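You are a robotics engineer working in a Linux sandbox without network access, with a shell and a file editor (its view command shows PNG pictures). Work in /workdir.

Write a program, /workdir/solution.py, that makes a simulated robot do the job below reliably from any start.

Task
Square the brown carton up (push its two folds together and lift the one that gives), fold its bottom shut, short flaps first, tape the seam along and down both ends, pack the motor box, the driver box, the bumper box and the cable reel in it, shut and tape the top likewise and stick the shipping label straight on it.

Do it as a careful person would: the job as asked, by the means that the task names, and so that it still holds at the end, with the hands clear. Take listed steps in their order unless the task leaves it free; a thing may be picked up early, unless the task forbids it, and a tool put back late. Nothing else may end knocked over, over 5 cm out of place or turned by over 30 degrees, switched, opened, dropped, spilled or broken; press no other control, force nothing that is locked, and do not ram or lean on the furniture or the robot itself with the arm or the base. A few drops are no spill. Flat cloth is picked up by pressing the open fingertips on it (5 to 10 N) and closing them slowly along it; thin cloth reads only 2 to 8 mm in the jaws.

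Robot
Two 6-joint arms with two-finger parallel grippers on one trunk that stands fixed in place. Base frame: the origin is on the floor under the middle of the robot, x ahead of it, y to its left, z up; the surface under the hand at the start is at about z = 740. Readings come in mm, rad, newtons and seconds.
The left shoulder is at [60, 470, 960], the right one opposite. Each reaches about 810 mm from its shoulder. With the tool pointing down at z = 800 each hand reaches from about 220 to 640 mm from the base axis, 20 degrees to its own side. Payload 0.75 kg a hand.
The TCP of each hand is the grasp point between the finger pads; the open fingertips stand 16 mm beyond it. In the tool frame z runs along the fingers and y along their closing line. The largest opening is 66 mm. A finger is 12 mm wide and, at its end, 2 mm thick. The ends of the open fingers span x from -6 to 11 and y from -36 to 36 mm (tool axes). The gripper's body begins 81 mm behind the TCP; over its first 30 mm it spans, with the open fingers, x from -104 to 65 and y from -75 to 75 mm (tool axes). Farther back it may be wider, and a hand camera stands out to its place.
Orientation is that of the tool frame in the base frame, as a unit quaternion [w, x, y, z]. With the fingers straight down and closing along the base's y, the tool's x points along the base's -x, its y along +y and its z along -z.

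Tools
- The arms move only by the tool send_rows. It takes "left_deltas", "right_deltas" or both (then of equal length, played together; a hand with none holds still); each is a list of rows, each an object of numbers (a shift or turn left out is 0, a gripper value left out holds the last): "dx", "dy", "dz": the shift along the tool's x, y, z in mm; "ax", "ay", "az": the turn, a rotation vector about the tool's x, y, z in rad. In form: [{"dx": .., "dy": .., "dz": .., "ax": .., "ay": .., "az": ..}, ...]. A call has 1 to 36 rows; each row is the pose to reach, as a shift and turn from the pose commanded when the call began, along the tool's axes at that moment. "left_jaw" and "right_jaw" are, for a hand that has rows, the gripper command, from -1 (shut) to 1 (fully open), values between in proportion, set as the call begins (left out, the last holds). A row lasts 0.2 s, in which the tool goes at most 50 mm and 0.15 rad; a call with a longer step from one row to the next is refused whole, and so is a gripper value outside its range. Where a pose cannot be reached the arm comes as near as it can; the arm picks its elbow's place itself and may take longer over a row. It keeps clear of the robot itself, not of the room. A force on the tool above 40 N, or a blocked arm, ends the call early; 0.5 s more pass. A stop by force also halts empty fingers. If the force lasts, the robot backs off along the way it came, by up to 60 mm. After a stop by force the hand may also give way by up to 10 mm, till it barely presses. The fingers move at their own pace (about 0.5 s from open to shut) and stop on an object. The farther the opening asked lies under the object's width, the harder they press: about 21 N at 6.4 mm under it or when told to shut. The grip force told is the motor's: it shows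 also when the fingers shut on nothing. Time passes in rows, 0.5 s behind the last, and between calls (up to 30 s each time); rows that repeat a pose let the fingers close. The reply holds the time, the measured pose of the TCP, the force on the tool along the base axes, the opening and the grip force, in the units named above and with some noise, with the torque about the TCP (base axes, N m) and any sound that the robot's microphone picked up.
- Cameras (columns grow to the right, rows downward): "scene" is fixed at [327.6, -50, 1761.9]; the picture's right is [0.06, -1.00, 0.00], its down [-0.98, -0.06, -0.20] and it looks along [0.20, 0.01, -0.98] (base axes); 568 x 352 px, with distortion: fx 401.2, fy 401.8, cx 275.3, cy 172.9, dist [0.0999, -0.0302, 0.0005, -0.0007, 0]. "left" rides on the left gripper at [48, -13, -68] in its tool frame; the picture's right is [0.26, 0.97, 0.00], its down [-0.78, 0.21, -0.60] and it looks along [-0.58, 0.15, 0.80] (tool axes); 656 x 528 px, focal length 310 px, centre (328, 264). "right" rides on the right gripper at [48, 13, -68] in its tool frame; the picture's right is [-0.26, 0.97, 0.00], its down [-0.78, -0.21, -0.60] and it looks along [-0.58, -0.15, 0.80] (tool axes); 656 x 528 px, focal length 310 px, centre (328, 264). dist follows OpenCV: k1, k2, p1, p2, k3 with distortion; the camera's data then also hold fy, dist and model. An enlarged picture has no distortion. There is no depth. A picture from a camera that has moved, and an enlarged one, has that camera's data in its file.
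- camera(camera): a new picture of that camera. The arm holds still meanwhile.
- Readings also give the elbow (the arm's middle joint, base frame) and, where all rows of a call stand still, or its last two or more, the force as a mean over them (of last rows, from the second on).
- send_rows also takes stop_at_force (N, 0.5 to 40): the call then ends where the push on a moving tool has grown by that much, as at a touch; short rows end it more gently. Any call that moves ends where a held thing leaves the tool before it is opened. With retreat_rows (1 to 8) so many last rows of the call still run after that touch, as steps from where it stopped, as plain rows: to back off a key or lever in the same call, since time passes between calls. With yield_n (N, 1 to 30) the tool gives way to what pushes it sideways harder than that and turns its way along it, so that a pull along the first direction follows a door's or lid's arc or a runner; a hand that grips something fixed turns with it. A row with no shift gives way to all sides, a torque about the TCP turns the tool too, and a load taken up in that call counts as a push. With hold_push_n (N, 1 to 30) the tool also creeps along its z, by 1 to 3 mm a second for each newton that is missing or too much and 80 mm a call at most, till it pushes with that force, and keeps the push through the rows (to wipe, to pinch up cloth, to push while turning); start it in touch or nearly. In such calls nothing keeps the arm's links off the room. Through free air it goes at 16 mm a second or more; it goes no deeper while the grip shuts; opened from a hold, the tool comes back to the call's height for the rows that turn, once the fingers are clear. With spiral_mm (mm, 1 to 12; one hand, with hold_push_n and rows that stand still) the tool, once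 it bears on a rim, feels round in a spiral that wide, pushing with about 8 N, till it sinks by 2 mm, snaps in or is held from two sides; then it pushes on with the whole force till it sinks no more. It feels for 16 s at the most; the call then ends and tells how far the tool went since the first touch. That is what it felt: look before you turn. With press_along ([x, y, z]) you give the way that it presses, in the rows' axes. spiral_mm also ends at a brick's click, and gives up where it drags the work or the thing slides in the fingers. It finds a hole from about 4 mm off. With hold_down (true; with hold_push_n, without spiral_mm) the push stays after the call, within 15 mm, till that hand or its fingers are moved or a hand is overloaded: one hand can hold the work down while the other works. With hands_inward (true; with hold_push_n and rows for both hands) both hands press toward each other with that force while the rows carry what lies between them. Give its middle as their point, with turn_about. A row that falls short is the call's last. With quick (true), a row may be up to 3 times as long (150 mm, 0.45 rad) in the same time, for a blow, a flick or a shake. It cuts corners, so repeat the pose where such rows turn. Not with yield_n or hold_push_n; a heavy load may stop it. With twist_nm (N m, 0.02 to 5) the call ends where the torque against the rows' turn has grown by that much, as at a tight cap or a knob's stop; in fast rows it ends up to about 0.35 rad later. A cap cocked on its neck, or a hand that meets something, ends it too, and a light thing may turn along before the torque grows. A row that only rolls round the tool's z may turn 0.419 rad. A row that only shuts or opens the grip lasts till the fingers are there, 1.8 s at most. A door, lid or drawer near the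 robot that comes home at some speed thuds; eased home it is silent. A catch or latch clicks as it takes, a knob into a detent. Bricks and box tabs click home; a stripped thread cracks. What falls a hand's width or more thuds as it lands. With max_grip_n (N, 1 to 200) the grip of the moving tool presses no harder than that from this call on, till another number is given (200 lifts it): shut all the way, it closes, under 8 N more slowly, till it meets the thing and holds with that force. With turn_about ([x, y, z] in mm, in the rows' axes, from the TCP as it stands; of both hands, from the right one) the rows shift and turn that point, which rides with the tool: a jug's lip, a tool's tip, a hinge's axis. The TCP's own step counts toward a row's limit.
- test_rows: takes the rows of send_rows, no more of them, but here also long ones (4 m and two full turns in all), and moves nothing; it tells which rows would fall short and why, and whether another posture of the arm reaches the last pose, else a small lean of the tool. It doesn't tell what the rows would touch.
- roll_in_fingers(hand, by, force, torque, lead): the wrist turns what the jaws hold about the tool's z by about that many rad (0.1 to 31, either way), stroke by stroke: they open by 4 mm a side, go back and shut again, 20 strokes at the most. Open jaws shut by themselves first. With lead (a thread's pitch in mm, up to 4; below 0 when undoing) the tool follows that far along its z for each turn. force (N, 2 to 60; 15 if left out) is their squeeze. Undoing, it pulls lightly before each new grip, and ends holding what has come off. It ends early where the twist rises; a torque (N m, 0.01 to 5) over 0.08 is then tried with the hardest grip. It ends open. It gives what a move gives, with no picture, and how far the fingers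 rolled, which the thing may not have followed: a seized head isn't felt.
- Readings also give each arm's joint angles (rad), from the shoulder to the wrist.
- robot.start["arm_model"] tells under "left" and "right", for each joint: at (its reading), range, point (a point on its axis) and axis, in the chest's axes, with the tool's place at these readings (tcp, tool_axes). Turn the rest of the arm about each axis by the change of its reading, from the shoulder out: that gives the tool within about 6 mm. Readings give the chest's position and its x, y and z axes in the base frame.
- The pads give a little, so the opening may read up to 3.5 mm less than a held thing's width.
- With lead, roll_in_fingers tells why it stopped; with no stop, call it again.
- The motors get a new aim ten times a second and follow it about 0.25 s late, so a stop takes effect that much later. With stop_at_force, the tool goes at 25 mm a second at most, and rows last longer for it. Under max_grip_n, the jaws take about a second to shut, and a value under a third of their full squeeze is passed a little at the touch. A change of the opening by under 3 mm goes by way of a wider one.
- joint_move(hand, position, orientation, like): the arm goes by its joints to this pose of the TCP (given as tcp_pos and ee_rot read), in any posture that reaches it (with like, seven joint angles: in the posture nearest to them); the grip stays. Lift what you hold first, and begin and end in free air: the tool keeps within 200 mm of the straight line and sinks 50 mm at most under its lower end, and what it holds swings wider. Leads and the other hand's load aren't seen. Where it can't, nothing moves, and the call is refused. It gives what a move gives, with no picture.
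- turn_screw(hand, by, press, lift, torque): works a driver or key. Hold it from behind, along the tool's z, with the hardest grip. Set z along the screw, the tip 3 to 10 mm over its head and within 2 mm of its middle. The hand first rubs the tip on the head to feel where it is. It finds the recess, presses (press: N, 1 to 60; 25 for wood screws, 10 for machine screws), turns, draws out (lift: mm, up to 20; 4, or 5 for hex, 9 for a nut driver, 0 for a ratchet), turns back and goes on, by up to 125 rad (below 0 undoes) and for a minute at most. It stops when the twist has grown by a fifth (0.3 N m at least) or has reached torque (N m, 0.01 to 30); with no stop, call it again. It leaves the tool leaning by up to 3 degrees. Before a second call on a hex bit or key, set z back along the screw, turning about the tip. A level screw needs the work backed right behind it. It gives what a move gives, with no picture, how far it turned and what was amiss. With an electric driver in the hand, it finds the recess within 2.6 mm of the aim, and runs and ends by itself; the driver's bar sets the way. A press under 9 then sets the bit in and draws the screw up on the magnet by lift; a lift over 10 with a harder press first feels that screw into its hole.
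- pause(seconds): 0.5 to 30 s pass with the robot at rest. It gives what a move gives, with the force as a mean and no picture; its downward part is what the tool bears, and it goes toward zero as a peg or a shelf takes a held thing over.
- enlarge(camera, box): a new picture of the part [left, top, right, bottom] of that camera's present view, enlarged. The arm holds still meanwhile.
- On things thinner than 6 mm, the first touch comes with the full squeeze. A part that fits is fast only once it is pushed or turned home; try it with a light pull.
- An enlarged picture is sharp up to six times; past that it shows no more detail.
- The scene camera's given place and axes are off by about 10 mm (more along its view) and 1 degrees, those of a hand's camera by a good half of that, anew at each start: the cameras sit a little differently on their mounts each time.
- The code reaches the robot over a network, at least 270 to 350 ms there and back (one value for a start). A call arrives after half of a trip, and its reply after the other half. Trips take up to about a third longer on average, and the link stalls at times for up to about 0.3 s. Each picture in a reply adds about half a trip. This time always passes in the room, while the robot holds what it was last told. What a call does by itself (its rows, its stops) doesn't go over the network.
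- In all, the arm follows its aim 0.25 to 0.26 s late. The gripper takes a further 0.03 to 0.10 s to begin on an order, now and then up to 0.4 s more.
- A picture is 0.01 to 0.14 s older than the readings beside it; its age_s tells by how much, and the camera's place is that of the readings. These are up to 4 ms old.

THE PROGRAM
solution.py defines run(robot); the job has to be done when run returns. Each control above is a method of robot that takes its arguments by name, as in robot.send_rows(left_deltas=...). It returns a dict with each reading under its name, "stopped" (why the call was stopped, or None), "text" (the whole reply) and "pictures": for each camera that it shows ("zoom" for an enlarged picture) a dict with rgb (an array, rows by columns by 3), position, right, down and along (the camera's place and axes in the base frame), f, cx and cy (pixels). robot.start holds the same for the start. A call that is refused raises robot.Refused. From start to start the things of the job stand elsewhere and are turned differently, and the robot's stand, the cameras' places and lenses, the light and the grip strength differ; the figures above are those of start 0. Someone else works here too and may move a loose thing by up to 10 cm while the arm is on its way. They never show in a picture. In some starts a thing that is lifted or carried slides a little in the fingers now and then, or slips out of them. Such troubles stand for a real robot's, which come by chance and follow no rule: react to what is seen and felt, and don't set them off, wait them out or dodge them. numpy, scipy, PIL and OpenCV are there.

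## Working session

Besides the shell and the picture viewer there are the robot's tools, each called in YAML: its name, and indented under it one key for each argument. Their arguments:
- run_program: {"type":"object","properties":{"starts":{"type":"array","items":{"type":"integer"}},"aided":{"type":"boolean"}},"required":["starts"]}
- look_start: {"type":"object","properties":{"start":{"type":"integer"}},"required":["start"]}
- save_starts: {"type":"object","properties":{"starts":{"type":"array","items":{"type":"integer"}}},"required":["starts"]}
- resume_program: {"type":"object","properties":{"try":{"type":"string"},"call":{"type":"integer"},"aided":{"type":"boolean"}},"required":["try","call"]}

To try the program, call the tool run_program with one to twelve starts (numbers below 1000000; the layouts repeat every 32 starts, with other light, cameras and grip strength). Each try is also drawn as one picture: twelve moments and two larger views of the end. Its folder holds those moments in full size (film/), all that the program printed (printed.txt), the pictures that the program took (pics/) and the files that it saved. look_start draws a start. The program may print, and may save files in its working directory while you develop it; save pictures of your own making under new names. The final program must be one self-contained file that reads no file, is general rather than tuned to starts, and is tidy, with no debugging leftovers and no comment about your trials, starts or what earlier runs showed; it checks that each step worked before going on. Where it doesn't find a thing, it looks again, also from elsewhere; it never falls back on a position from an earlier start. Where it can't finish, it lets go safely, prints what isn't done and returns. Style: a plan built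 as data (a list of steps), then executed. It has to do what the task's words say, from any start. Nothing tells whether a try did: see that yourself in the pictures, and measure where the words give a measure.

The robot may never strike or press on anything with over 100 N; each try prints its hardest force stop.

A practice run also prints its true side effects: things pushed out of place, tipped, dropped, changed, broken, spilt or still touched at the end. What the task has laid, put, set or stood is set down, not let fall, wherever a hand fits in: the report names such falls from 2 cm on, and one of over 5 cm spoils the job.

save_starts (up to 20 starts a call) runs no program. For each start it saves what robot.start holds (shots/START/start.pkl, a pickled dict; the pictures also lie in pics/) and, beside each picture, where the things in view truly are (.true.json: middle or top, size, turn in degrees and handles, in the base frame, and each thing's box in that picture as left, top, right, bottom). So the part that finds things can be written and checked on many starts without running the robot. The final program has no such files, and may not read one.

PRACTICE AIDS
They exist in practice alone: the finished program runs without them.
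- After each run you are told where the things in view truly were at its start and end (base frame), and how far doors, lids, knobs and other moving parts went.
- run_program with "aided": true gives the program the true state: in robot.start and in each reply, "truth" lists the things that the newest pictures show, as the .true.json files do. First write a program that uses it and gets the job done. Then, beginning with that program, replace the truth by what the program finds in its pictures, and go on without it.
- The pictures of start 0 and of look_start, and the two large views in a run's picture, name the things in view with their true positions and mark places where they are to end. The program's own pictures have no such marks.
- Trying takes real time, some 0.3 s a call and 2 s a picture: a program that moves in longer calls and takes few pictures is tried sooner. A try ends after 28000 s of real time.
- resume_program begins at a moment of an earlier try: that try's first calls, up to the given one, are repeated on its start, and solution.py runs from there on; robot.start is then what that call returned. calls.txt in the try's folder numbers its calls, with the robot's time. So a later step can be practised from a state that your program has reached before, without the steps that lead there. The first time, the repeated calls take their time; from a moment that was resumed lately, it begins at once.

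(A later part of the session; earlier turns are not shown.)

```bash
cd /workdir; cat src/f_bench.py src/g_poses.py
```

```text
# ---------------------------------------------------------------- the bench

PLATFORM = block((-200, 205), (-800, 800), (0, 863))  # the robot's own, with the distance that its arms keep from it
TABLE_TOP = block((0, 1200), (-1200, 1200), (0, TABLE))


def brighter_half(tones):
    return np.median(tones[tones[:, 2] > np.percentile(tones[:, 2], 40)], 0)


class Bench:
    """The table and the things on it as last seen, and the robot that looks and moves among them."""

    def __init__(self, rig):
        self.rig, self.arms = rig, rig.arms
        self.carton = Thing('brown carton', 'brown orange', carton_shape, [2] + [0] * 8, 0, range(-90, 90, 5))
        self.carton.place = self.carton.place @ lying(2)
        self.leaflet = Thing('leaflet', 'white brown orange', leaflet_shape, [120], 0, range(-24, 25, 3))
        self.feeder = Thing('label feeder', 'white dark', feeder_shape, (), 75.5, range(-60, 61, 6))
        self.gun = Thing('tape gun', 'red orange', gun_shape, (), 29, range(-180, 180, 6))
        self.label = Thing('shipping label', 'white dark', label_shape)
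        self.goods = {good.name: good for good in (Thing('bumper box', 'blue', box_shape, (66, 46, 32), 16),
                                                   Thing('driver box', 'pink', box_shape, (72, 48, 22), 11),
                                                   Thing('motor box', 'white', box_shape, (52, 48, 38), 19),
                                                   Thing('cable reel', 'white green', reel_shape, (54, 54, 34), 17, [0]))}
        self.things = []  # those that stand on the table
        self.table = None  # its lowest and its highest x and y
        self.spots = {}  # where the carton is to be for each kind of work

    def solids(self, *left_out):
        left_out += tuple(arm.thing for arm in self.arms.values())
        return [solid for thing in self.things if thing not in left_out for solid in thing.solids()]

    def footing(self, points):
        """How far these points are inside the table's edges."""
        return min(np.min(points[..., :2] - self.table[0]), np.min(self.table[1] - points[..., :2]))

    def ease(self, hand, targets, width, solids):
        """The least room, in mm, that an arm has at these poses."""
        arm = self.arms[hand]
        margin = min(map(arm.margin, targets))
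        return margin if margin < 0 else min(margin, clearance(arm.swept(targets, width), [*solids, PLATFORM]))

    def route(self, hand, target, solids):
        """A way to the target that rises as far as it must to clear the solids."""
        arm = self.arms[hand]
        for level in range(900, 1400, 35):
            ends = arm.solve(arm.aloft(arm.goal, level), arm.q_goal), arm.solve(arm.aloft(target, level))
            poses = arm.sweep(*np.clip(ends, Q_MIN + 0.03, Q_MAX - 0.03))
            if clearance(arm.swept(poses, OPEN), solids) > 25:
                break
        return poses + [target]

    def go(self, **options):
        """Take left= and right= through free air to their poses."""
        hands = [hand for hand in HANDS if hand in options]
        solids = [PLATFORM, TABLE_TOP, *self.solids()]
        solids += [solid for hand, arm in self.arms.items() if hand not in hands for solid in arm.solids(arm.q_goal)]
        options.update({hand: self.route(hand, options[hand], solids) for hand in hands})
        self.rig.move(speed=200, turn=35, **options)
        for hand in hands:
            if self.arms[hand].adrift or gap(self.rig.where(hand), self.arms[hand].goal)[0] > 14:
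                self.rig.anchor(hand)

    def park(self, *hands):
        self.go(**{hand: pose((250, 580 * self.arms[hand].side, 1080), attitude()) for hand in hands or HANDS})

    def find_table(self, view):
        self.rig.table_tones['scene'] = brighter_half(view.tones_at(grid((330, -560), (720, 300), 8, TABLE).reshape(-1, 3)))
        points = grid((150, -950), (1000, 950), 5, TABLE)
        bare = np.uint8(sample(self.rig.develop(view).coloured('table'), view.pixels(points), 0) > 0.5)
        bare = points[cv2.erode(bare, np.ones((11, 11), np.uint8)) > 0]
        self.table = bare.min(0)[:2] - 25, bare.max(0)[:2] + 25
        return bare

    def close_up(self, thing, rim=70):
        return self.rig.close_up(np.vstack([corners(solid) for solid in thing.solids()]), rim)

    def recognise(self, thing, view, radius, yaws, states):
        """Give the thing the likeliest of these states (place, form), fitted to the picture. Tells how sure that is."""
        others, fits = self.solids(thing), []
        for thing.place, thing.form in states:
            cover = spot(view, thing, radius, yaws, others, self.table)
            bend = 3 * (thing is self.carton and thing.form[0] > 10)
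            fits.append((refine(thing, [view], form_spread=bend, others=others) * (cover > 0.3), thing.place, thing.form))
        support, thing.place, thing.form = max(fits, key=lambda fit: fit[0])
        return support

    def glances(self, thing):
        """Pictures to seek a thing in: of its last place, of the whole table with the arms away, and from either hand."""
        yield self.close_up(thing), 130
        self.park()
        spot(self.rig.view('scene'), thing, 800, thing.yaws, self.solids(thing), self.table)
        yield self.close_up(thing), 800
        for hand, arm in self.arms.items():
            self.go(**{hand: arm.looking((400, 300 * arm.side, 1150), (450, 100 * arm.side, TABLE))})
            view = self.rig.view(hand)
            self.park(hand)
            yield view, 800

    def find(self, thing, states=None):
        """Bring a thing's place up to date. Returns the picture that it was found in."""
        states = states or [(thing.place, thing.form)]
        thing.place, thing.form = states[0]
        for view, radius in self.glances(thing):
            if self.recognise(thing, view, radius, thing.yaws, states) > 0.5:
                return view
            thing.place, thing.form = states[0]
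        raise Trouble(f'the {thing.name} is nowhere to be seen')

    def confirm(self, thing, hand):
        """Make sure with the hand's own camera that a thing is still where the hand is about to reach."""
        support = self.recognise(thing, self.rig.view(hand), 12, [0], [(thing.place, thing.form)])
        expect(support > 0.4, f'the {thing.name} is not where it was')

    def check_hold(self, hand):
        """Make sure that the hand still has its thing, and see how that sits in the fingers."""
        arm, view, tool = self.arms[hand], self.rig.view(hand), self.rig.where(hand)
        expect(self.rig.width(hand) > 12, f'the {arm.thing.name} has slipped out of the fingers')

        def change(numbers):
            arm.thing.place = tool @ small_pose(numbers) @ inv(arm.grip)

        if adjust([(view, arm.thing)], change, (5, 1, 5, 0.02, 0.2, 0.02), ((60, True), (30, True), *COARSE))[0] > 0.4:
            arm.grip = inv(arm.thing.place) @ tool


# ---------------------------------------------------------------- where the hands go on the carton

def flat_frame(carton):
    """On the table under the long wall that the carton lies on; its folds are at y = 110 and y = -260."""
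    return carton.place @ inv(lying(carton.form[0]))


def top_frame(place):
    """Between the upper hinges of the long walls of a carton in this place; x runs away from the left arm."""
    return flat_pose(*place[:2, 3], place[2, 3] + 48, wrap(heading(place[:, 0]) + 60, 180) - 60)


def standing(spot, end):
    """The place of a carton that stands on a spot with its top (1) or its bottom (-1) up."""
    return spot @ pose((0, 0, 50 if end > 0 else 124), np.diag([-1, -end, end]))


def pressing(arm, point):
    """Shut fingers on a point, leaning as far as the arm's reach asks."""
    way = (point - arm.shoulder)[:2]
    return tip(point, attitude(heading(way), np.interp(norm(way), (480, 740), (0, 52)), heading(way)))


def dragging(arms, flat, height):
    return dict(left=pressing(arms['left'], apply(flat, (-60, 70, 11 + height))),
                right=pressing(arms['right'], apply(flat, (0, -190, 12 + height))))


def pinning(x, z):
    """Shut fingers over the lower long flap, which stands out from under the upper layer by 4 mm."""
    return tip((x, 55, z), attitude(0, 45, -90), (4, -1, TIP))


def lifting(y, z):
    """The lower one of the open fingers, as a ramp for the free fold."""
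    return tip((-25, y, z), attitude(90, 25), (0, -OPEN / 2, TIP))


def swinging(walls):
    """The lifting finger with the walls at this angle: under the fold at first, later behind the wall."""
    if walls < 65:
        return lifting(-107 - 150 * cos(walls), max(0, 150 * sin(walls) - 6))
    below = np.interp(walls, (85, 115), (14, 29))
    radius = 150 - (below - 4 - 4 * cos(walls)) / sin(walls)
    return lifting(-110 - radius * cos(walls) - 4 * sin(walls), 8 + 150 * sin(walls) - below)


def pivoting(axle, out=0):
    """A corner of either hand's shut fingers on the end walls, where the axle's x passes through them."""
    return dict(left=axle @ tip(-(114 + out) * X, rot(X, 27) @ attitude(0, 42) @ rot(Z, -13), (-2, 0, TIP)),
                right=axle @ tip((114 + out) * X, rot(X, 20) @ attitude(180, 42) @ rot(Z, -13), (9, 0, TIP)))


def roofing(end, angle, up=0):
    """Shut fingers slanting over the edge of a short flap, so that they fold it by pressing down."""
    slant = np.interp(angle, (45, 110), (30, 0))
    face = max(angle, 24 + slant)
    inward, height = 76 * sin(angle) - 22 * sin(face) - 3 * cos(face), 76 * cos(angle) - 22 * cos(face) + 3 * sin(face)
    return tip((end * (112 - inward), 18, height - 4 + up), rot(X, 16) @ rot(Y, -end * slant) @ attitude(spin=90))


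def creasing(end, width, z):
    """The fingers astride an end wall and its folded flap."""
    return tip((end * (114 - width / 2), 18, z - 4), rot(X, 16) @ attitude(spin=90))


def folding(top, angle, out=0, up=0):
    """Either hand's shut fingers behind its long flap."""
    y, z = 77 + out - 60 * sin(angle) + 7 * cos(angle), up + 60 * cos(angle) + 4 * sin(angle)
    return dict(left=top @ tip((-40, y, z), attitude(-10, 38)), right=top @ tip((-40, -y, z), attitude(125, 50, 125)))


SEAM_HOLD = tip((-75, 0, 4), attitude(0, 38))
FLAP_HOLD = tip((-30, 56, 2), attitude(-60, 47, -60))


def gun_grip(droop):
    """The tool's pose in the gun's frame. Once it is lifted, the gun droops in the fingers."""
    return pose((-76, -26, -2), attitude(0, 25 + droop, 180))


def taping(x, z, pitch, y=0):
    """The gun's place with its roller at this point; with a pitch of 0 it points straight down."""
    return pose((x, y, z), rot(Y, pitch) @ np.column_stack([-Z, X, -Y])) @ pose(-ROLLER)


def good_grip(good, tilt, depth):
    """The tool's pose in the frame of one of the goods, with the fingertips that far below its top."""
    return tip(good.form[2] / 2 * Z, attitude(0, tilt), (3.5, 0, TIP - depth / cos(tilt)))


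def slot(y, z, up=0):
    """A place in the carton between its short flaps, or on the way down to it; x runs toward the nearer long wall."""
    inward, slant = np.interp(up, (90, 140), (0, 20)), np.interp(z + up, (60, 200), (2, 14))
    return pose((0, y - inward * np.sign(y), z + up - 94), rot(Y, -slant) @ rot(Z, 90 * np.sign(y)))


# ---------------------------------------------------------------- where the carton goes on the table

Needs = namedtuple('Needs', 'poses points feet')  # (hand, pose, width) to reach; points to be free; points to be on the table
FLAT_POINTS = cloud([block((-124, 124), (-260, 110), (0, 12))])


def listed(*pairs):
    return [(hand, target, 0) for pair in pairs for hand, target in pair.items()]


def needs_to_drag(bench, halfway):
    ends = flat_frame(bench.carton), bench.spots['square']
    ways = [between(halfway, end, t) for end in ends for t in (0.4, 0.8)] + [halfway]
    return Needs(listed(*(dragging(bench.arms, way, 0) for way in (*ends, halfway))),
                 np.vstack([apply(way, FLAT_POINTS) for way in ways]), apply(halfway, [(-60, 70, 0), (0, -190, 0)]))


def needs_to_square(bench, spot):
    poses = [('left', spot @ pinning(x, z), 0) for x, z in ((-114, 4), (-138, 0))]
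    poses += [('right', spot @ target, OPEN) for target in (lifting(-275, 0), swinging(137))]
    poses += listed(dragging(bench.arms, spot, 0), pivoting(spot @ flat_pose(-38, 0, 93, -90), 15))
    leaning = block((-120, 120), (0, 150), (-4, 0), pose((0, 110, 4), rot(X, 43)))
    return Needs(poses, apply(spot, np.vstack([FLAT_POINTS, cloud([leaning])])),
                 apply(spot, [(-138, 55, 0), (-25, -275, 0), (-60, -110, 0)]))


def needs_to_turn(spot):
    poses = listed(*(pivoting(spot @ pose((0, y, z)), 15) for y, z in ((14, 88), (-60, 180))))
    solids = [block((-120, 120), (-140, 90), (0, 170), spot)]
    return Needs(poses, cloud(solids), corners(block((-90, 90), (-50, 50), (0, 0), spot)))


def needs_to_shut(bench, spot):
    needs = needs_to_turn(spot)
    for top in (top_frame(standing(spot, end)) for end in (-1, 1)):
        guns = [top @ taping(*place) for place in ((136, -45, 24), (-134, -48, -62), (-175, -40, -25))]
        needs.poses.extend([('left', top @ hold, 44) for hold in (SEAM_HOLD, FLAP_HOLD)]
                           + [('right', top @ roofing(end, 0, 20), 0) for end in (-1, 1)]
                           + [('right', top @ creasing(end, 60, -33), 60) for end in (-1, 1)]
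                           + [('right', gun @ gun_grip(27), 22) for gun in guns]
                           + listed(folding(top, 0, 20), folding(top, 90)))
    return needs._replace(points=np.vstack([needs.points, *(cloud(moved(gun, gun_shape())) for gun in guns)]))


def needs_to_pack(bench, spot):
    needs, top = needs_to_turn(spot), top_frame(standing(spot, 1))
    needs.poses.extend(('left', top @ slot(y, 30, up) @ pose(20 * Z, attitude(0, 25)), 56)
                       for y in (-35, 40) for up in (30, 175))
    return needs


WORK = dict(square=(needs_to_square, (450, -140, -20)), shut=(needs_to_shut, (420, -140, -42)),
            pack=(needs_to_pack, (390, -20, -60)))  # what each kind of work needs, and where the arms do it best


def margins(bench, needs):
    """The room, in mm, that is left for each of these needs among the things that stay where they are."""
    hands = [bench.arms[hand].swept([target], width) for hand, target, width in needs.poses]
    points = np.vstack([needs.points, *hands])
    return vec(*(clearance(points, thing.solids()) - 8 for thing in (bench.feeder, bench.leaflet, bench.gun)),
               clearance(np.vstack(hands), [PLATFORM]), bench.footing(needs.feet) - 5,
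               *(bench.arms[hand].margin(target) + 8 for hand, target, _ in needs.poses))


def best_spot(bench, needs, start):
    """Shift and turn a spot on the table for as long as that gives the work more room."""
    @lru_cache(None)
    def strain(x, y, turn):
        room = margins(bench, needs(bench, flat_pose(start[0] + x, start[1] + y, TABLE, start[2] + turn / 3)))
        return np.exp(-room / 8).sum() + norm((x, y, turn)) / 300

    shift = np.zeros(3)
    for step in (24, 12, 6):
        last = None
        while not np.array_equal(shift, last):
            last = shift
            shift = min(last + step * np.array(list(itertools.product((0, -1, 1), repeat=3))), key=lambda s: strain(*s))
    return flat_pose(start[0] + shift[0], start[1] + shift[1], TABLE, start[2] + shift[2] / 3)
```

```bash
cd /workdir; cat src/h_steps.py src/i_plan.py
```

```text
# ---------------------------------------------------------------- steps: getting ready

OUTLOOKS = [dict(left=((320, 100, 1060), 90), right=((310, -400, 950), 60)),  # the hands' cameras: places and spins
            dict(left=((440, 150, 980), 30), right=((300, -270, 1020), 45)),
            dict(left=((300, 30, 1090), -60), right=((440, -420, 1020), -30)),
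            dict(left=((520, 180, 980), -120), right=((400, -390, 1020), -135)),
            dict(left=((310, 200, 990), -75), right=((320, -80, 960), -15))]


def take_stock(bench, whole):
    """Find roughly where everything is."""
    motor, reel = bench.goods['motor box'], bench.goods['cable reel']
    bench.things, bench.leaflet.form = [], vec(120)
    for thing in (bench.carton, bench.leaflet, bench.feeder, bench.gun, *bench.goods.values()):
        spot(whole, thing, 700, thing.yaws, bench.solids(), bench.table)
        if thing is bench.leaflet:
            thing.form = vec(270)
            refine(thing, [whole])
        if thing is reel:  # only their edges tell these two white things apart
            both = bench.rig.close_up(np.array([motor.middle, reel.middle]), 80)
            bench.recognise(motor, both, 15, motor.yaws, [(motor.place, motor.form), (raised(reel.place, 2), motor.form)])
            spot(whole, reel, 700, reel.yaws, bench.solids(), bench.table)
        bench.things.append(thing)


def survey(bench):
    """Find everything, and from many views of it the errors of the arms and the cameras."""
    rig, left, right = bench.rig, bench.arms['left'], bench.arms['right']
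    bench.park()
    whole = rig.view('scene')
    bare = bench.find_table(whole)
    take_stock(bench, whole)
    outlooks = [{hand: bench.arms[hand].looking(eye, (440, -190, TABLE), spin) for hand, (eye, spin) in outlook.items()}
                for outlook in OUTLOOKS]
    outlooks.append(dict(left=left.looking(bench.feeder.middle + (-200, 60, 180), bench.feeder.middle - 60 * X),
                         right=right.looking(bench.gun.middle + (-90, -20, 230), bench.gun.middle)))
    views = []
    for outlook in outlooks:
        bench.go(**outlook, rest=1)
        views += [rig.view(hand) for hand in HANDS]
    for hand in HANDS:
        rig.table_tones[hand] = brighter_half(np.vstack([view.tones_at(bare[::4]) for view in views if view.camera == hand]))
    views = [bench.find(bench.carton), *map(rig.develop, views)]
    calibrate(rig, [(view, bench.carton) for view in views[:-2]], ((70, True), (35, True), (12, True), (5, False), (3, False)))
    views += [bench.find(thing) for thing in bench.things[2:]]
    refine(bench.leaflet, [rig.develop(whole)])
    sightings = [(view, thing) for view in map(rig.develop, views) for thing in bench.things
                 if len(outline(view, thing.solids(), [])[0]) > 10]
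    support = calibrate(rig, sightings, ((8, False), (5, False), (3, False)))
    expect(np.median(support) > 0.7, 'the pictures do not agree with one another')
    bench.spots = {work: best_spot(bench, *WORK[work]) for work in WORK}


def turns(good):
    """The turns about the vertical after which one of the goods looks the same to the fingers."""
    step = 20 if good.shape is reel_shape else 90 if good.form[0] < OPEN - 10 else 180
    return [flat_pose(0, 0, 0, turn) for turn in range(0, 360, step)]


def best_grip(bench, hand, good, tilts, depth):
    """The grip on one of the goods that leaves the hand most room, and that room."""
    options = [(turn @ good_grip(good, tilt, depth), 15 - abs(tilt) / 10) for turn in turns(good) for tilt in tilts]
    rooms = [min(enough, bench.ease(hand, [raised(good.place @ grip, up) for up in (0, 60)], OPEN, bench.solids(good)))
             for grip, enough in options]
    return options[np.argmax(rooms)][0], max(rooms)


def pick(bench, hand, good, grip):
    rig, arm = bench.rig, bench.arms[hand]
    bench.go(**{hand: raised(good.place @ grip, 60), hand + '_jaw': 1}, rest=1)
    bench.confirm(good, hand)
    rig.move(**{hand: [raised(good.place @ grip, 35), good.place @ grip]}, speed=60)
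    rig.jaws(**{hand: 0}, rest=3)
    expect(40 < rig.width(hand) < 58, f'the fingers have missed the {good.name}')
    arm.hold(good, grip, 0.8)
    rig.move(**{hand: raised(arm.goal, 30)}, speed=80)


def put(bench, hand, places):
    """Lower what the hand holds through these places, let go of it and rise again."""
    rig, arm = bench.rig, bench.arms[hand]
    good, way = arm.thing, [place @ arm.grip for place in places]
    expect(rig.width(hand) > 40, f'the {good.name} has slipped out of the fingers')
    rig.move(**{hand: way}, speed=70, turn=20, rest=1)
    good.place = places[-1]
    arm.hold(None)
    rig.jaws(**{hand: rig.width(hand) + 14})
    rig.move(**{hand: way[-2::-1]}, speed=110)


def set_aside(bench, good, kept_free):
    """Move one of the goods toward the left arm: out of the way, or with the right hand at least into its reach."""
    others, shoulder = bench.solids(good), bench.arms['left'].shoulder
    points = [point for point in grid((300, -100), (560, 480), 20, good.middle[2]).reshape(-1, 3)
              if bench.footing(point) > 50 and clearance(point[None], others) > 60]
    for hand in HANDS:
        grip, room = best_grip(bench, hand, good, (0, 15, -15, 28, -28, -40), min(good.form[2] - 8, 22))
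        for point in sorted(points, key=lambda point: norm(point - shoulder)) if room > 0 else []:
            for turn in (0, 180, 45, -45, 135, -135, 90, -90):
                place = flat_pose(*point, heading(point - shoulder) + turn)
                if ((hand == 'right' or clearance(kept_free, moved(place, good.shape(*good.form))) > 25)
                        and bench.ease(hand, [raised(place @ grip, up) for up in (0, 50)], OPEN, others) > 5):
                    pick(bench, hand, good, grip)
                    bench.go(**{hand: raised(place @ grip, 50)})
                    put(bench, hand, [raised(place, 50), place])
                    return True
    return False


def clear_the_way(bench):
    """Move those of the goods aside that lie where the carton or the hands are going to be."""
    halfway = best_halfway(bench)
    needs = [needs_to_drag(bench, halfway)] + [WORK[work][0](bench, spot) for work, spot in bench.spots.items()]
    kept_free = np.vstack([points for need in needs for points in (need.points, hand_points(bench, need))])
    kept_free = kept_free[kept_free[:, 2] < TABLE + 70]
    for _ in range(3 * len(bench.goods)):
        in_the_way = [good for good in bench.goods.values() if clearance(kept_free, good.solids()) < 15
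                      or best_grip(bench, 'left', good, [PACKING_TILT], PACKING_DEPTH)[1] < 3]
        for good in sorted(in_the_way, key=lambda good: norm(good.middle - bench.arms['left'].shoulder)):
            bench.find(good)
            if set_aside(bench, good, kept_free):
                bench.park()
                bench.find(good)
                break
        else:
            break
    expect(all(clearance(kept_free, good.solids()) > 0 for good in bench.goods.values()), 'goods are left in the way')


# ---------------------------------------------------------------- steps: the carton

def best_halfway(bench):
    middle = between(flat_frame(bench.carton) @ pose(-75 * Y), bench.spots['square'] @ pose(-75 * Y), 0.5) @ pose(75 * Y)
    return best_spot(bench, needs_to_drag, (*middle[:2, 3], heading(middle[:, 0])))


def both(pairs):
    """From a list of poses for both hands to a list for each."""
    return {hand: [pair[hand] for pair in pairs] for hand in HANDS}


def drag_flat(bench):
    """Draw the flat carton, under a fingertip of either hand, to where both can work on it."""
    rig, carton, spot = bench.rig, bench.carton, bench.spots['square']
    bench.find(carton)
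    start, halfway, press = flat_frame(carton), best_halfway(bench), dict(left=-3 * Z, right=-3 * Z)
    way = [between(a, b, t) for a, b in ((start, halfway), (halfway, spot)) for t in np.linspace(0.2, 1, 5)]
    bench.go(**dragging(bench.arms, start, 30), left_jaw=-1, right_jaw=-1)
    rig.move(**dragging(bench.arms, start, 4), speed=60)
    rig.move(**dragging(bench.arms, start, 0), speed=8, push=press)
    rig.move(**both([dragging(bench.arms, flat, 0) for flat in way]), speed=50, push=press, rest=1)
    rig.move(**dragging(bench.arms, spot, 40), speed=60)
    carton.place = spot @ lying(carton.form[0])
    bench.find(carton)
    expect(np.all(np.less(gap(flat_frame(carton), spot), (10, 4))), 'the flat carton has not come along')


def find_lying(bench, angles):
    """Find the carton on its side, and how far its walls stand."""
    flat = flat_frame(bench.carton)
    bench.find(bench.carton, [(flat @ lying(walls), vec(walls, *[0] * 8)) for walls in angles])
    return flat_frame(bench.carton), bench.carton.form[0]


def square_up(bench):
    """One hand holds the lower layer while the other pushes the free fold toward it, lifts it and creases the walls."""
    rig = bench.rig
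    flat, walls = find_lying(bench, (2, 30, 55, 80))

    def height(hand, target):
        return rig.where(hand)[2, 3] - (flat @ target)[2, 3]

    bench.go(left=flat @ pinning(-135, 40), right=flat @ lifting(-273, 40), left_jaw=-1, right_jaw=1)
    rig.move(left=flat @ pinning(-135, 10), right=flat @ lifting(-273, 10), speed=70)
    rig.move(left=flat @ pinning(-135, 0), right=flat @ lifting(-273, 2), speed=20, push=dict(left=-4 * Z, right=-2 * Z))
    pin, lift = raised(flat, height('left', pinning(0, 0))), raised(flat, height('right', lifting(0, 0)))
    rig.move(left=pin @ pinning(-135, 6), right=lift @ lifting(-273, 1), speed=25)
    rig.move(left=pin @ pinning(-116, 6), speed=20)
    rig.move(left=pin @ pinning(-116, 4), speed=4, push=dict(left=-6 * Z))
    expect(2 < height('left', pinning(0, 0)) - (pin - flat)[2, 3] < 6.3, 'the fingers have missed the lower flap')
    inward = flat[:3, 1]
    rig.move(left=pin @ pinning(-116, 4), right=lift @ swinging(2), speed=20, push=dict(left=-14 * Z, right=3 * inward))
    rig.move(right=[lift @ swinging(angle) for angle in range(6, 91, 7)], speed=60, push=dict(right=3 * inward))
    rig.move(right=[lift @ swinging(angle) for angle in (99, 108, 116)], speed=60, push=dict(right=2 * inward - 3 * Z))
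    rig.move(left=[pin @ pinning(-122, 9), pin @ pinning(-145, 40)], speed=40)
    rig.move(right=[lift @ swinging(angle) for angle in (123, 130, 137)], speed=50, push=dict(right=-4 * Z))
    rig.call('pause', seconds=10)
    rig.move(right=[lift @ swinging(angle) for angle in range(130, 94, -7)] + [raised(lift @ swinging(80), 30)], speed=70)
    expect(abs(find_lying(bench, (90, 70, 45, 2))[1] - 90) < 8, 'the carton does not stay square')


def rolled(place, angle):
    """The carton on the table after a roll about its length, from standing with its top up."""
    spot = flat_pose(*place[:2, 3], TABLE, heading(place[:, 0]))
    return spot @ pose((0, 0, {0: 50, 90: 79, 180: 124}[abs(angle)]), rot(X, angle))


def stand(bench, end, work):
    """Stand the carton on the spot for some work, with its top (1) or its bottom (-1) up.

    It is held between two fingertips, near the end that is to be up, so that it turns by its own weight when lifted.
    """
    rig, carton, spot = bench.rig, bench.carton, bench.spots[work]
    rolls = (90, -90, 180, 0) if carton.form[1] > 45 else (90, 180)
    bench.find(carton, sorted(((rolled(carton.place, roll), carton.form) for roll in rolls),
                              key=lambda state: gap(state[0], carton.place)[1]))
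    level = top_frame(carton.place)[:3, :3]
    if carton.place[2, 2] * end > 0.5:
        way = [pose((*carton.middle[:2], TABLE + 86), level), raised(spot, 86)]
        if np.all(np.less(gap(*way), (15, 5))):
            return
    else:
        side = np.sign(carton.place[:3, 1] @ (Z - level[:, 1]))
        first = pose(apply(carton.place, (0, 14 * side, 38 * end)), level)
        onward = np.sign(np.cross(end * carton.place[:3, 2], side * carton.place[:3, 1]) @ -level[:, 0])
        height = 88 if end > 0 else 162
        radius, last = np.hypot(height, 93), np.degrees(np.arctan2(93, height))
        arc = [spot @ pose((0, onward * (radius * sin(a) - 79), radius * cos(a))) for a in np.linspace(6, last, 6)]
        way = [first, pose((*first[:2, 3], TABLE + radius + 8), level), raised(arc[0], 9), *arc]
    bench.go(**pivoting(raised(way[0], 20), 22), left_jaw=-1, right_jaw=-1)
    rig.move(**both([pivoting(way[0], 12), pivoting(way[0], 1)]), speed=40)
    for a, b in zip(way[:1] + way, way):
        axles = [between(a, b, t) for t in np.linspace(0, 1, 2 + int(gap(a, b)[1] / 15))[1:]]
        for axle in axles:
            rig.move(**pivoting(axle), speed=60, turn=20, rest=3 * (a is b), push=dict(left=8 * axle[:3, 0], right=-8 * axle[:3, 0]))
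    rig.move(**pivoting(way[-1], 1), speed=2, rest=1)
    rig.move(**pivoting(raised(way[-1], 10), 25), speed=50)
    carton.place = standing(spot, end) @ flat_pose(0, 0, 0, 180 * (carton.place[:3, 0] @ level[:, 0] > 0))
    bench.find(carton, [(carton.place, carton.form)] + [(rolled(carton.place, roll), carton.form) for roll in rolls])
    expect(carton.place[2, 2] * end > 0.5, 'the carton has not turned over')
    expect(np.all(np.less(gap(top_frame(carton.place), top_frame(standing(spot, end))), (15, 5))), 'the carton is off its spot')


def flaps(end, long):
    """Where the angles of the two long or short flaps at one end are in the carton's form."""
    return [3 + 2 * end + long, 5 + 2 * end + long]


def fold_short_flaps(bench, end):
    """Fold each one in, then crease it against its wall so that it stays down."""
    rig, carton = bench.rig, bench.carton
    stand(bench, end, 'shut')
    for side in (1, -1):
        top = top_frame(carton.place)
        flap = flaps(end, False)[int(side * carton.place[:3, 0] @ top[:3, 0] < 0)]
        bench.go(right=top @ roofing(side, 0, 40), left=top @ tip((-170, 150, 130), attitude(-10, 38)), right_jaw=-1)
        rig.move(right=top @ roofing(side, 0, 6), speed=60)
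        rig.move(right=top @ roofing(side, 3), speed=10, push=dict(right=-7 * Z))
        rig.move(right=[top @ roofing(side, angle) for angle in range(18, 139, 15)], speed=55, push=dict(right=-6 * Z), rest=5)
        rig.move(right=[top @ roofing(side, angle) for angle in (120, 100)] + [top @ creasing(side, 100, 45)], speed=90)
        rig.move(right=top @ creasing(side, 60, 45), right_jaw=1, rest=2)
        rig.move(right=top @ creasing(side, 60, -33), speed=45, push=dict(right=-4 * Z))
        rig.move(right=top @ creasing(side, 24, -33), right_jaw=jaw(24), speed=40, rest=6, push=dict(right=-3 * Z))
        rig.call('pause', seconds=8)
        rig.move(right=top @ creasing(side, 45, -25), right_jaw=jaw(50), speed=40)
        rig.move(right=top @ creasing(side, 50, 60), speed=70)
        carton.form[flap] = 88
        bench.find(carton)


def fold_long_flaps(bench, end):
    """Both hands fold theirs at once, so that the carton is not pushed away."""
    rig, carton = bench.rig, bench.carton
    top = top_frame(carton.place)
    bench.go(**folding(top, 0, 25, 20), left_jaw=-1, right_jaw=-1)
    rig.move(**folding(top, 0, 10), speed=60)
    for first, last, force in ((0, 25, 4), (25, 55, 7), (55, 90, 7)):
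        push = {hand: force * top[:3, :3] @ (0, -arm.side * cos(last), -sin(last)) for hand, arm in bench.arms.items()}
        rig.move(**both([folding(top, angle) for angle in np.linspace(first, last, 5)]), speed=45, push=push)
    rig.call('pause', seconds=5)
    misses = [rig.where(hand)[2, 3] - arm.goal[2, 3] for hand, arm in bench.arms.items()]
    rig.move(**both([folding(top, 70), folding(top, 50), folding(top, 50, 20, 40)]), speed=60)
    expect(max(misses) < 18, 'the long flaps do not go down')
    carton.form[flaps(end, True)] = 51
    bench.find(carton)


# ---------------------------------------------------------------- steps: taping

def take_gun(bench):
    rig, gun, arm = bench.rig, bench.gun, bench.arms['right']
    bench.find(gun)
    twists = [flat_pose(-76, -26, 0, turn) @ pose((76, 26, 0)) for turn in (0, 4, -4, 8, -8, 12, -12)]
    twist = max(twists, key=lambda twist: min(2, *(arm.margin(target) for target in ways_to(gun.place @ twist @ gun_grip(0)))))
    bench.go(right=ways_to(gun.place @ twist @ gun_grip(0))[0], right_jaw=1, rest=1)
    bench.confirm(gun, 'right')
    bench.spots['gun'] = gun.place @ twist
    _, down, up = ways_to(gun.place @ twist @ gun_grip(0))
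    rig.move(right=down, speed=60)
    rig.jaws(right=0, rest=4)
    expect(17 < rig.width('right') < 26, 'the fingers have missed the handle')
    arm.hold(gun, gun_grip(27), 3)
    rig.move(right=up, speed=45, rest=3)
    bench.check_hold('right')


def ways_to(grip):
    return backed(grip, 80), grip, raised(grip, 120)


# The roller's way (x, z, pitch), the push on it (x, z), the speed, and where the left hand holds meanwhile.
STROKES = [([(142, 0, 16), (136, -42, 20)], (0, 0), 60, SEAM_HOLD),
           ([(126, -42, 24)] * 4, (-6, 0), 15, SEAM_HOLD),
           ([(126, -6, 20)], (-6, 0), 20, SEAM_HOLD),
           ([(124, 24, 15), (90, 22, 12)], (0, 0), 30, SEAM_HOLD),
           ([(90, 14, 12)], (-1, -8), 20, SEAM_HOLD),
           ([(20, 14, -5)], (-1, -8), 40, SEAM_HOLD),
           ([(-40, 14, -14)], (1, -7), 40, FLAP_HOLD),
           ([(-100, 14, -25)], (1, -7), 40, FLAP_HOLD),
           ([(-108, 22, -35), (-134, 16, -48), (-134, -3, -62)], (0, 0), 30, FLAP_HOLD),
           ([(-126, -3, -62)] * 4, (7, 0), 15, FLAP_HOLD),
           ([(-126, -20, -62)], (7, 0), 15, FLAP_HOLD),
           ([(-126, -42, -62)], (7, 0), 15, FLAP_HOLD),
           ([(-134, -48, -62)], (0, 0), 30, FLAP_HOLD),
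           ([(-160, -48, -30), (-175, 0, -20), (-175, 50, -15)], (0, 0), 80, FLAP_HOLD)]


def tape(bench, end):
    """Roll tape up the far wall, along the seam and down the near wall, while the left hand holds the flaps shut."""
    rig, carton, arm = bench.rig, bench.carton, bench.arms['right']
    bench.find(carton)
    top, hold = top_frame(carton.place), SEAM_HOLD
    bench.go(left=raised(top @ hold, 70), right=top @ taping(150, 60, 15, -60) @ arm.grip, left_jaw=jaw(44))
    rig.move(left=raised(top @ hold, 26), speed=45)
    rig.move(left=top @ hold, speed=25, push=dict(left=-15 * Z))
    expect(rig.where('left')[2, 3] < (top @ hold)[2, 3] + 8, 'the flaps do not shut')
    carton.form[flaps(end, True) + flaps(end, False)] = 90
    bench.check_hold('right')
    arm.contact, trim = apply(inv(arm.grip), ROLLER), 0
    for way, (along, down), speed, next_hold in STROKES:
        if next_hold is not hold:
            rig.move(left=[raised(top @ hold, 25), raised(top @ next_hold, 25)], left_jaw=jaw(20), speed=80)
            rig.move(left=top @ next_hold, speed=30, push=dict(left=-12 * Z))
            hold = next_hold
        rig.move(right=[top @ taping(*place, trim) @ arm.grip for place in way], left=top @ hold, speed=speed,
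                 push=dict(right=top[:3, :3] @ (along, 0, down), left=top[:3, :3] @ (-along / 2, 0, -14)))
        trim -= 0.6 * apply(inv(top) @ rig.where('right'), arm.contact)[1]
    arm.contact = np.zeros(3)
    rig.move(left=raised(top @ hold, 50), speed=60)


def put_gun_back(bench):
    """Set its nose down first, then lower the handle till it lies flat."""
    rig, gun, arm, spot = bench.rig, bench.gun, bench.arms['right'], bench.spots['gun']
    nose, handle = vec(117, 0, -29), arm.grip[:3, 3] * (1, 1, 0)
    way = [spot @ pose(nose + rot(Y, droop) @ (handle - nose), gun_grip(0)[:3, :3]) for droop in (30, 20, 10, 0)]
    bench.go(right=raised(way[0], 40))
    rig.move(right=way[0], speed=60)
    arm.hold(gun, arm.grip, 1.5)
    rig.move(right=way[1:], speed=40, push=dict(right=-2 * Z))
    arm.hold(None)
    rig.move(right=way[-1], right_jaw=1, rest=3)
    rig.move(right=raised(backed(way[-1], 50), 40), speed=90)
    gun.place = spot


# ---------------------------------------------------------------- steps: packing

PACKING_TILT, PACKING_DEPTH = 25, 12


def pack(bench, name, y, floor):
    """Set one of the goods into the carton, at y across it and that high above its bottom."""
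    rig, good, arm = bench.rig, bench.goods[name], bench.arms['left']
    stand(bench, 1, 'pack')
    bench.find(good)
    grip, room = best_grip(bench, 'left', good, [PACKING_TILT], PACKING_DEPTH)
    if room < 0:
        set_aside(bench, good, cloud(bench.carton.solids()))
        raise Trouble(f'the {name} lay where the left hand could not take it')
    top, turn = top_frame(bench.carton.place), good_grip(good, PACKING_TILT, PACKING_DEPTH) @ inv(grip)
    places = [top @ slot(y, floor + good.form[2] / 2, up) @ turn for up in (185 - floor, 140 - floor, 95 - floor, 1 if floor else 12)]
    pick(bench, 'left', good, grip)
    bench.go(left=places[0] @ grip, rest=1)
    bench.check_hold('left')
    put(bench, 'left', places)
    bench.things.remove(good)
    rig.view('left')


# ---------------------------------------------------------------- the plan

BOTTOM, TOP = -1, 1
PLAN = [('find everything', survey),
        ('clear the way', clear_the_way),
        ('draw the flat carton into reach', drag_flat),
        ('square the carton up', square_up),
        ('stand it bottom up', stand, BOTTOM, 'shut'),
        ('fold the short bottom flaps', fold_short_flaps, BOTTOM),
        ('fold the long bottom flaps', fold_long_flaps, BOTTOM),
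        ('take the tape gun', take_gun),
        ('tape the bottom', tape, BOTTOM),
        ('put the tape gun back', put_gun_back),
        ('turn the carton over', stand, TOP, 'pack'),
        ('pack the motor box', pack, 'motor box', 40, 0),
        ('pack the bumper box', pack, 'bumper box', -33, 0),
        ('pack the driver box', pack, 'driver box', -31, 32),
        ('pack the cable reel', pack, 'cable reel', 40, 38),
        ('fold the short top flaps', fold_short_flaps, TOP),
        ('fold the long top flaps', fold_long_flaps, TOP),
        ('take the tape gun again', take_gun),
        ('tape the top', tape, TOP),
        ('put the tape gun back again', put_gun_back)]
```

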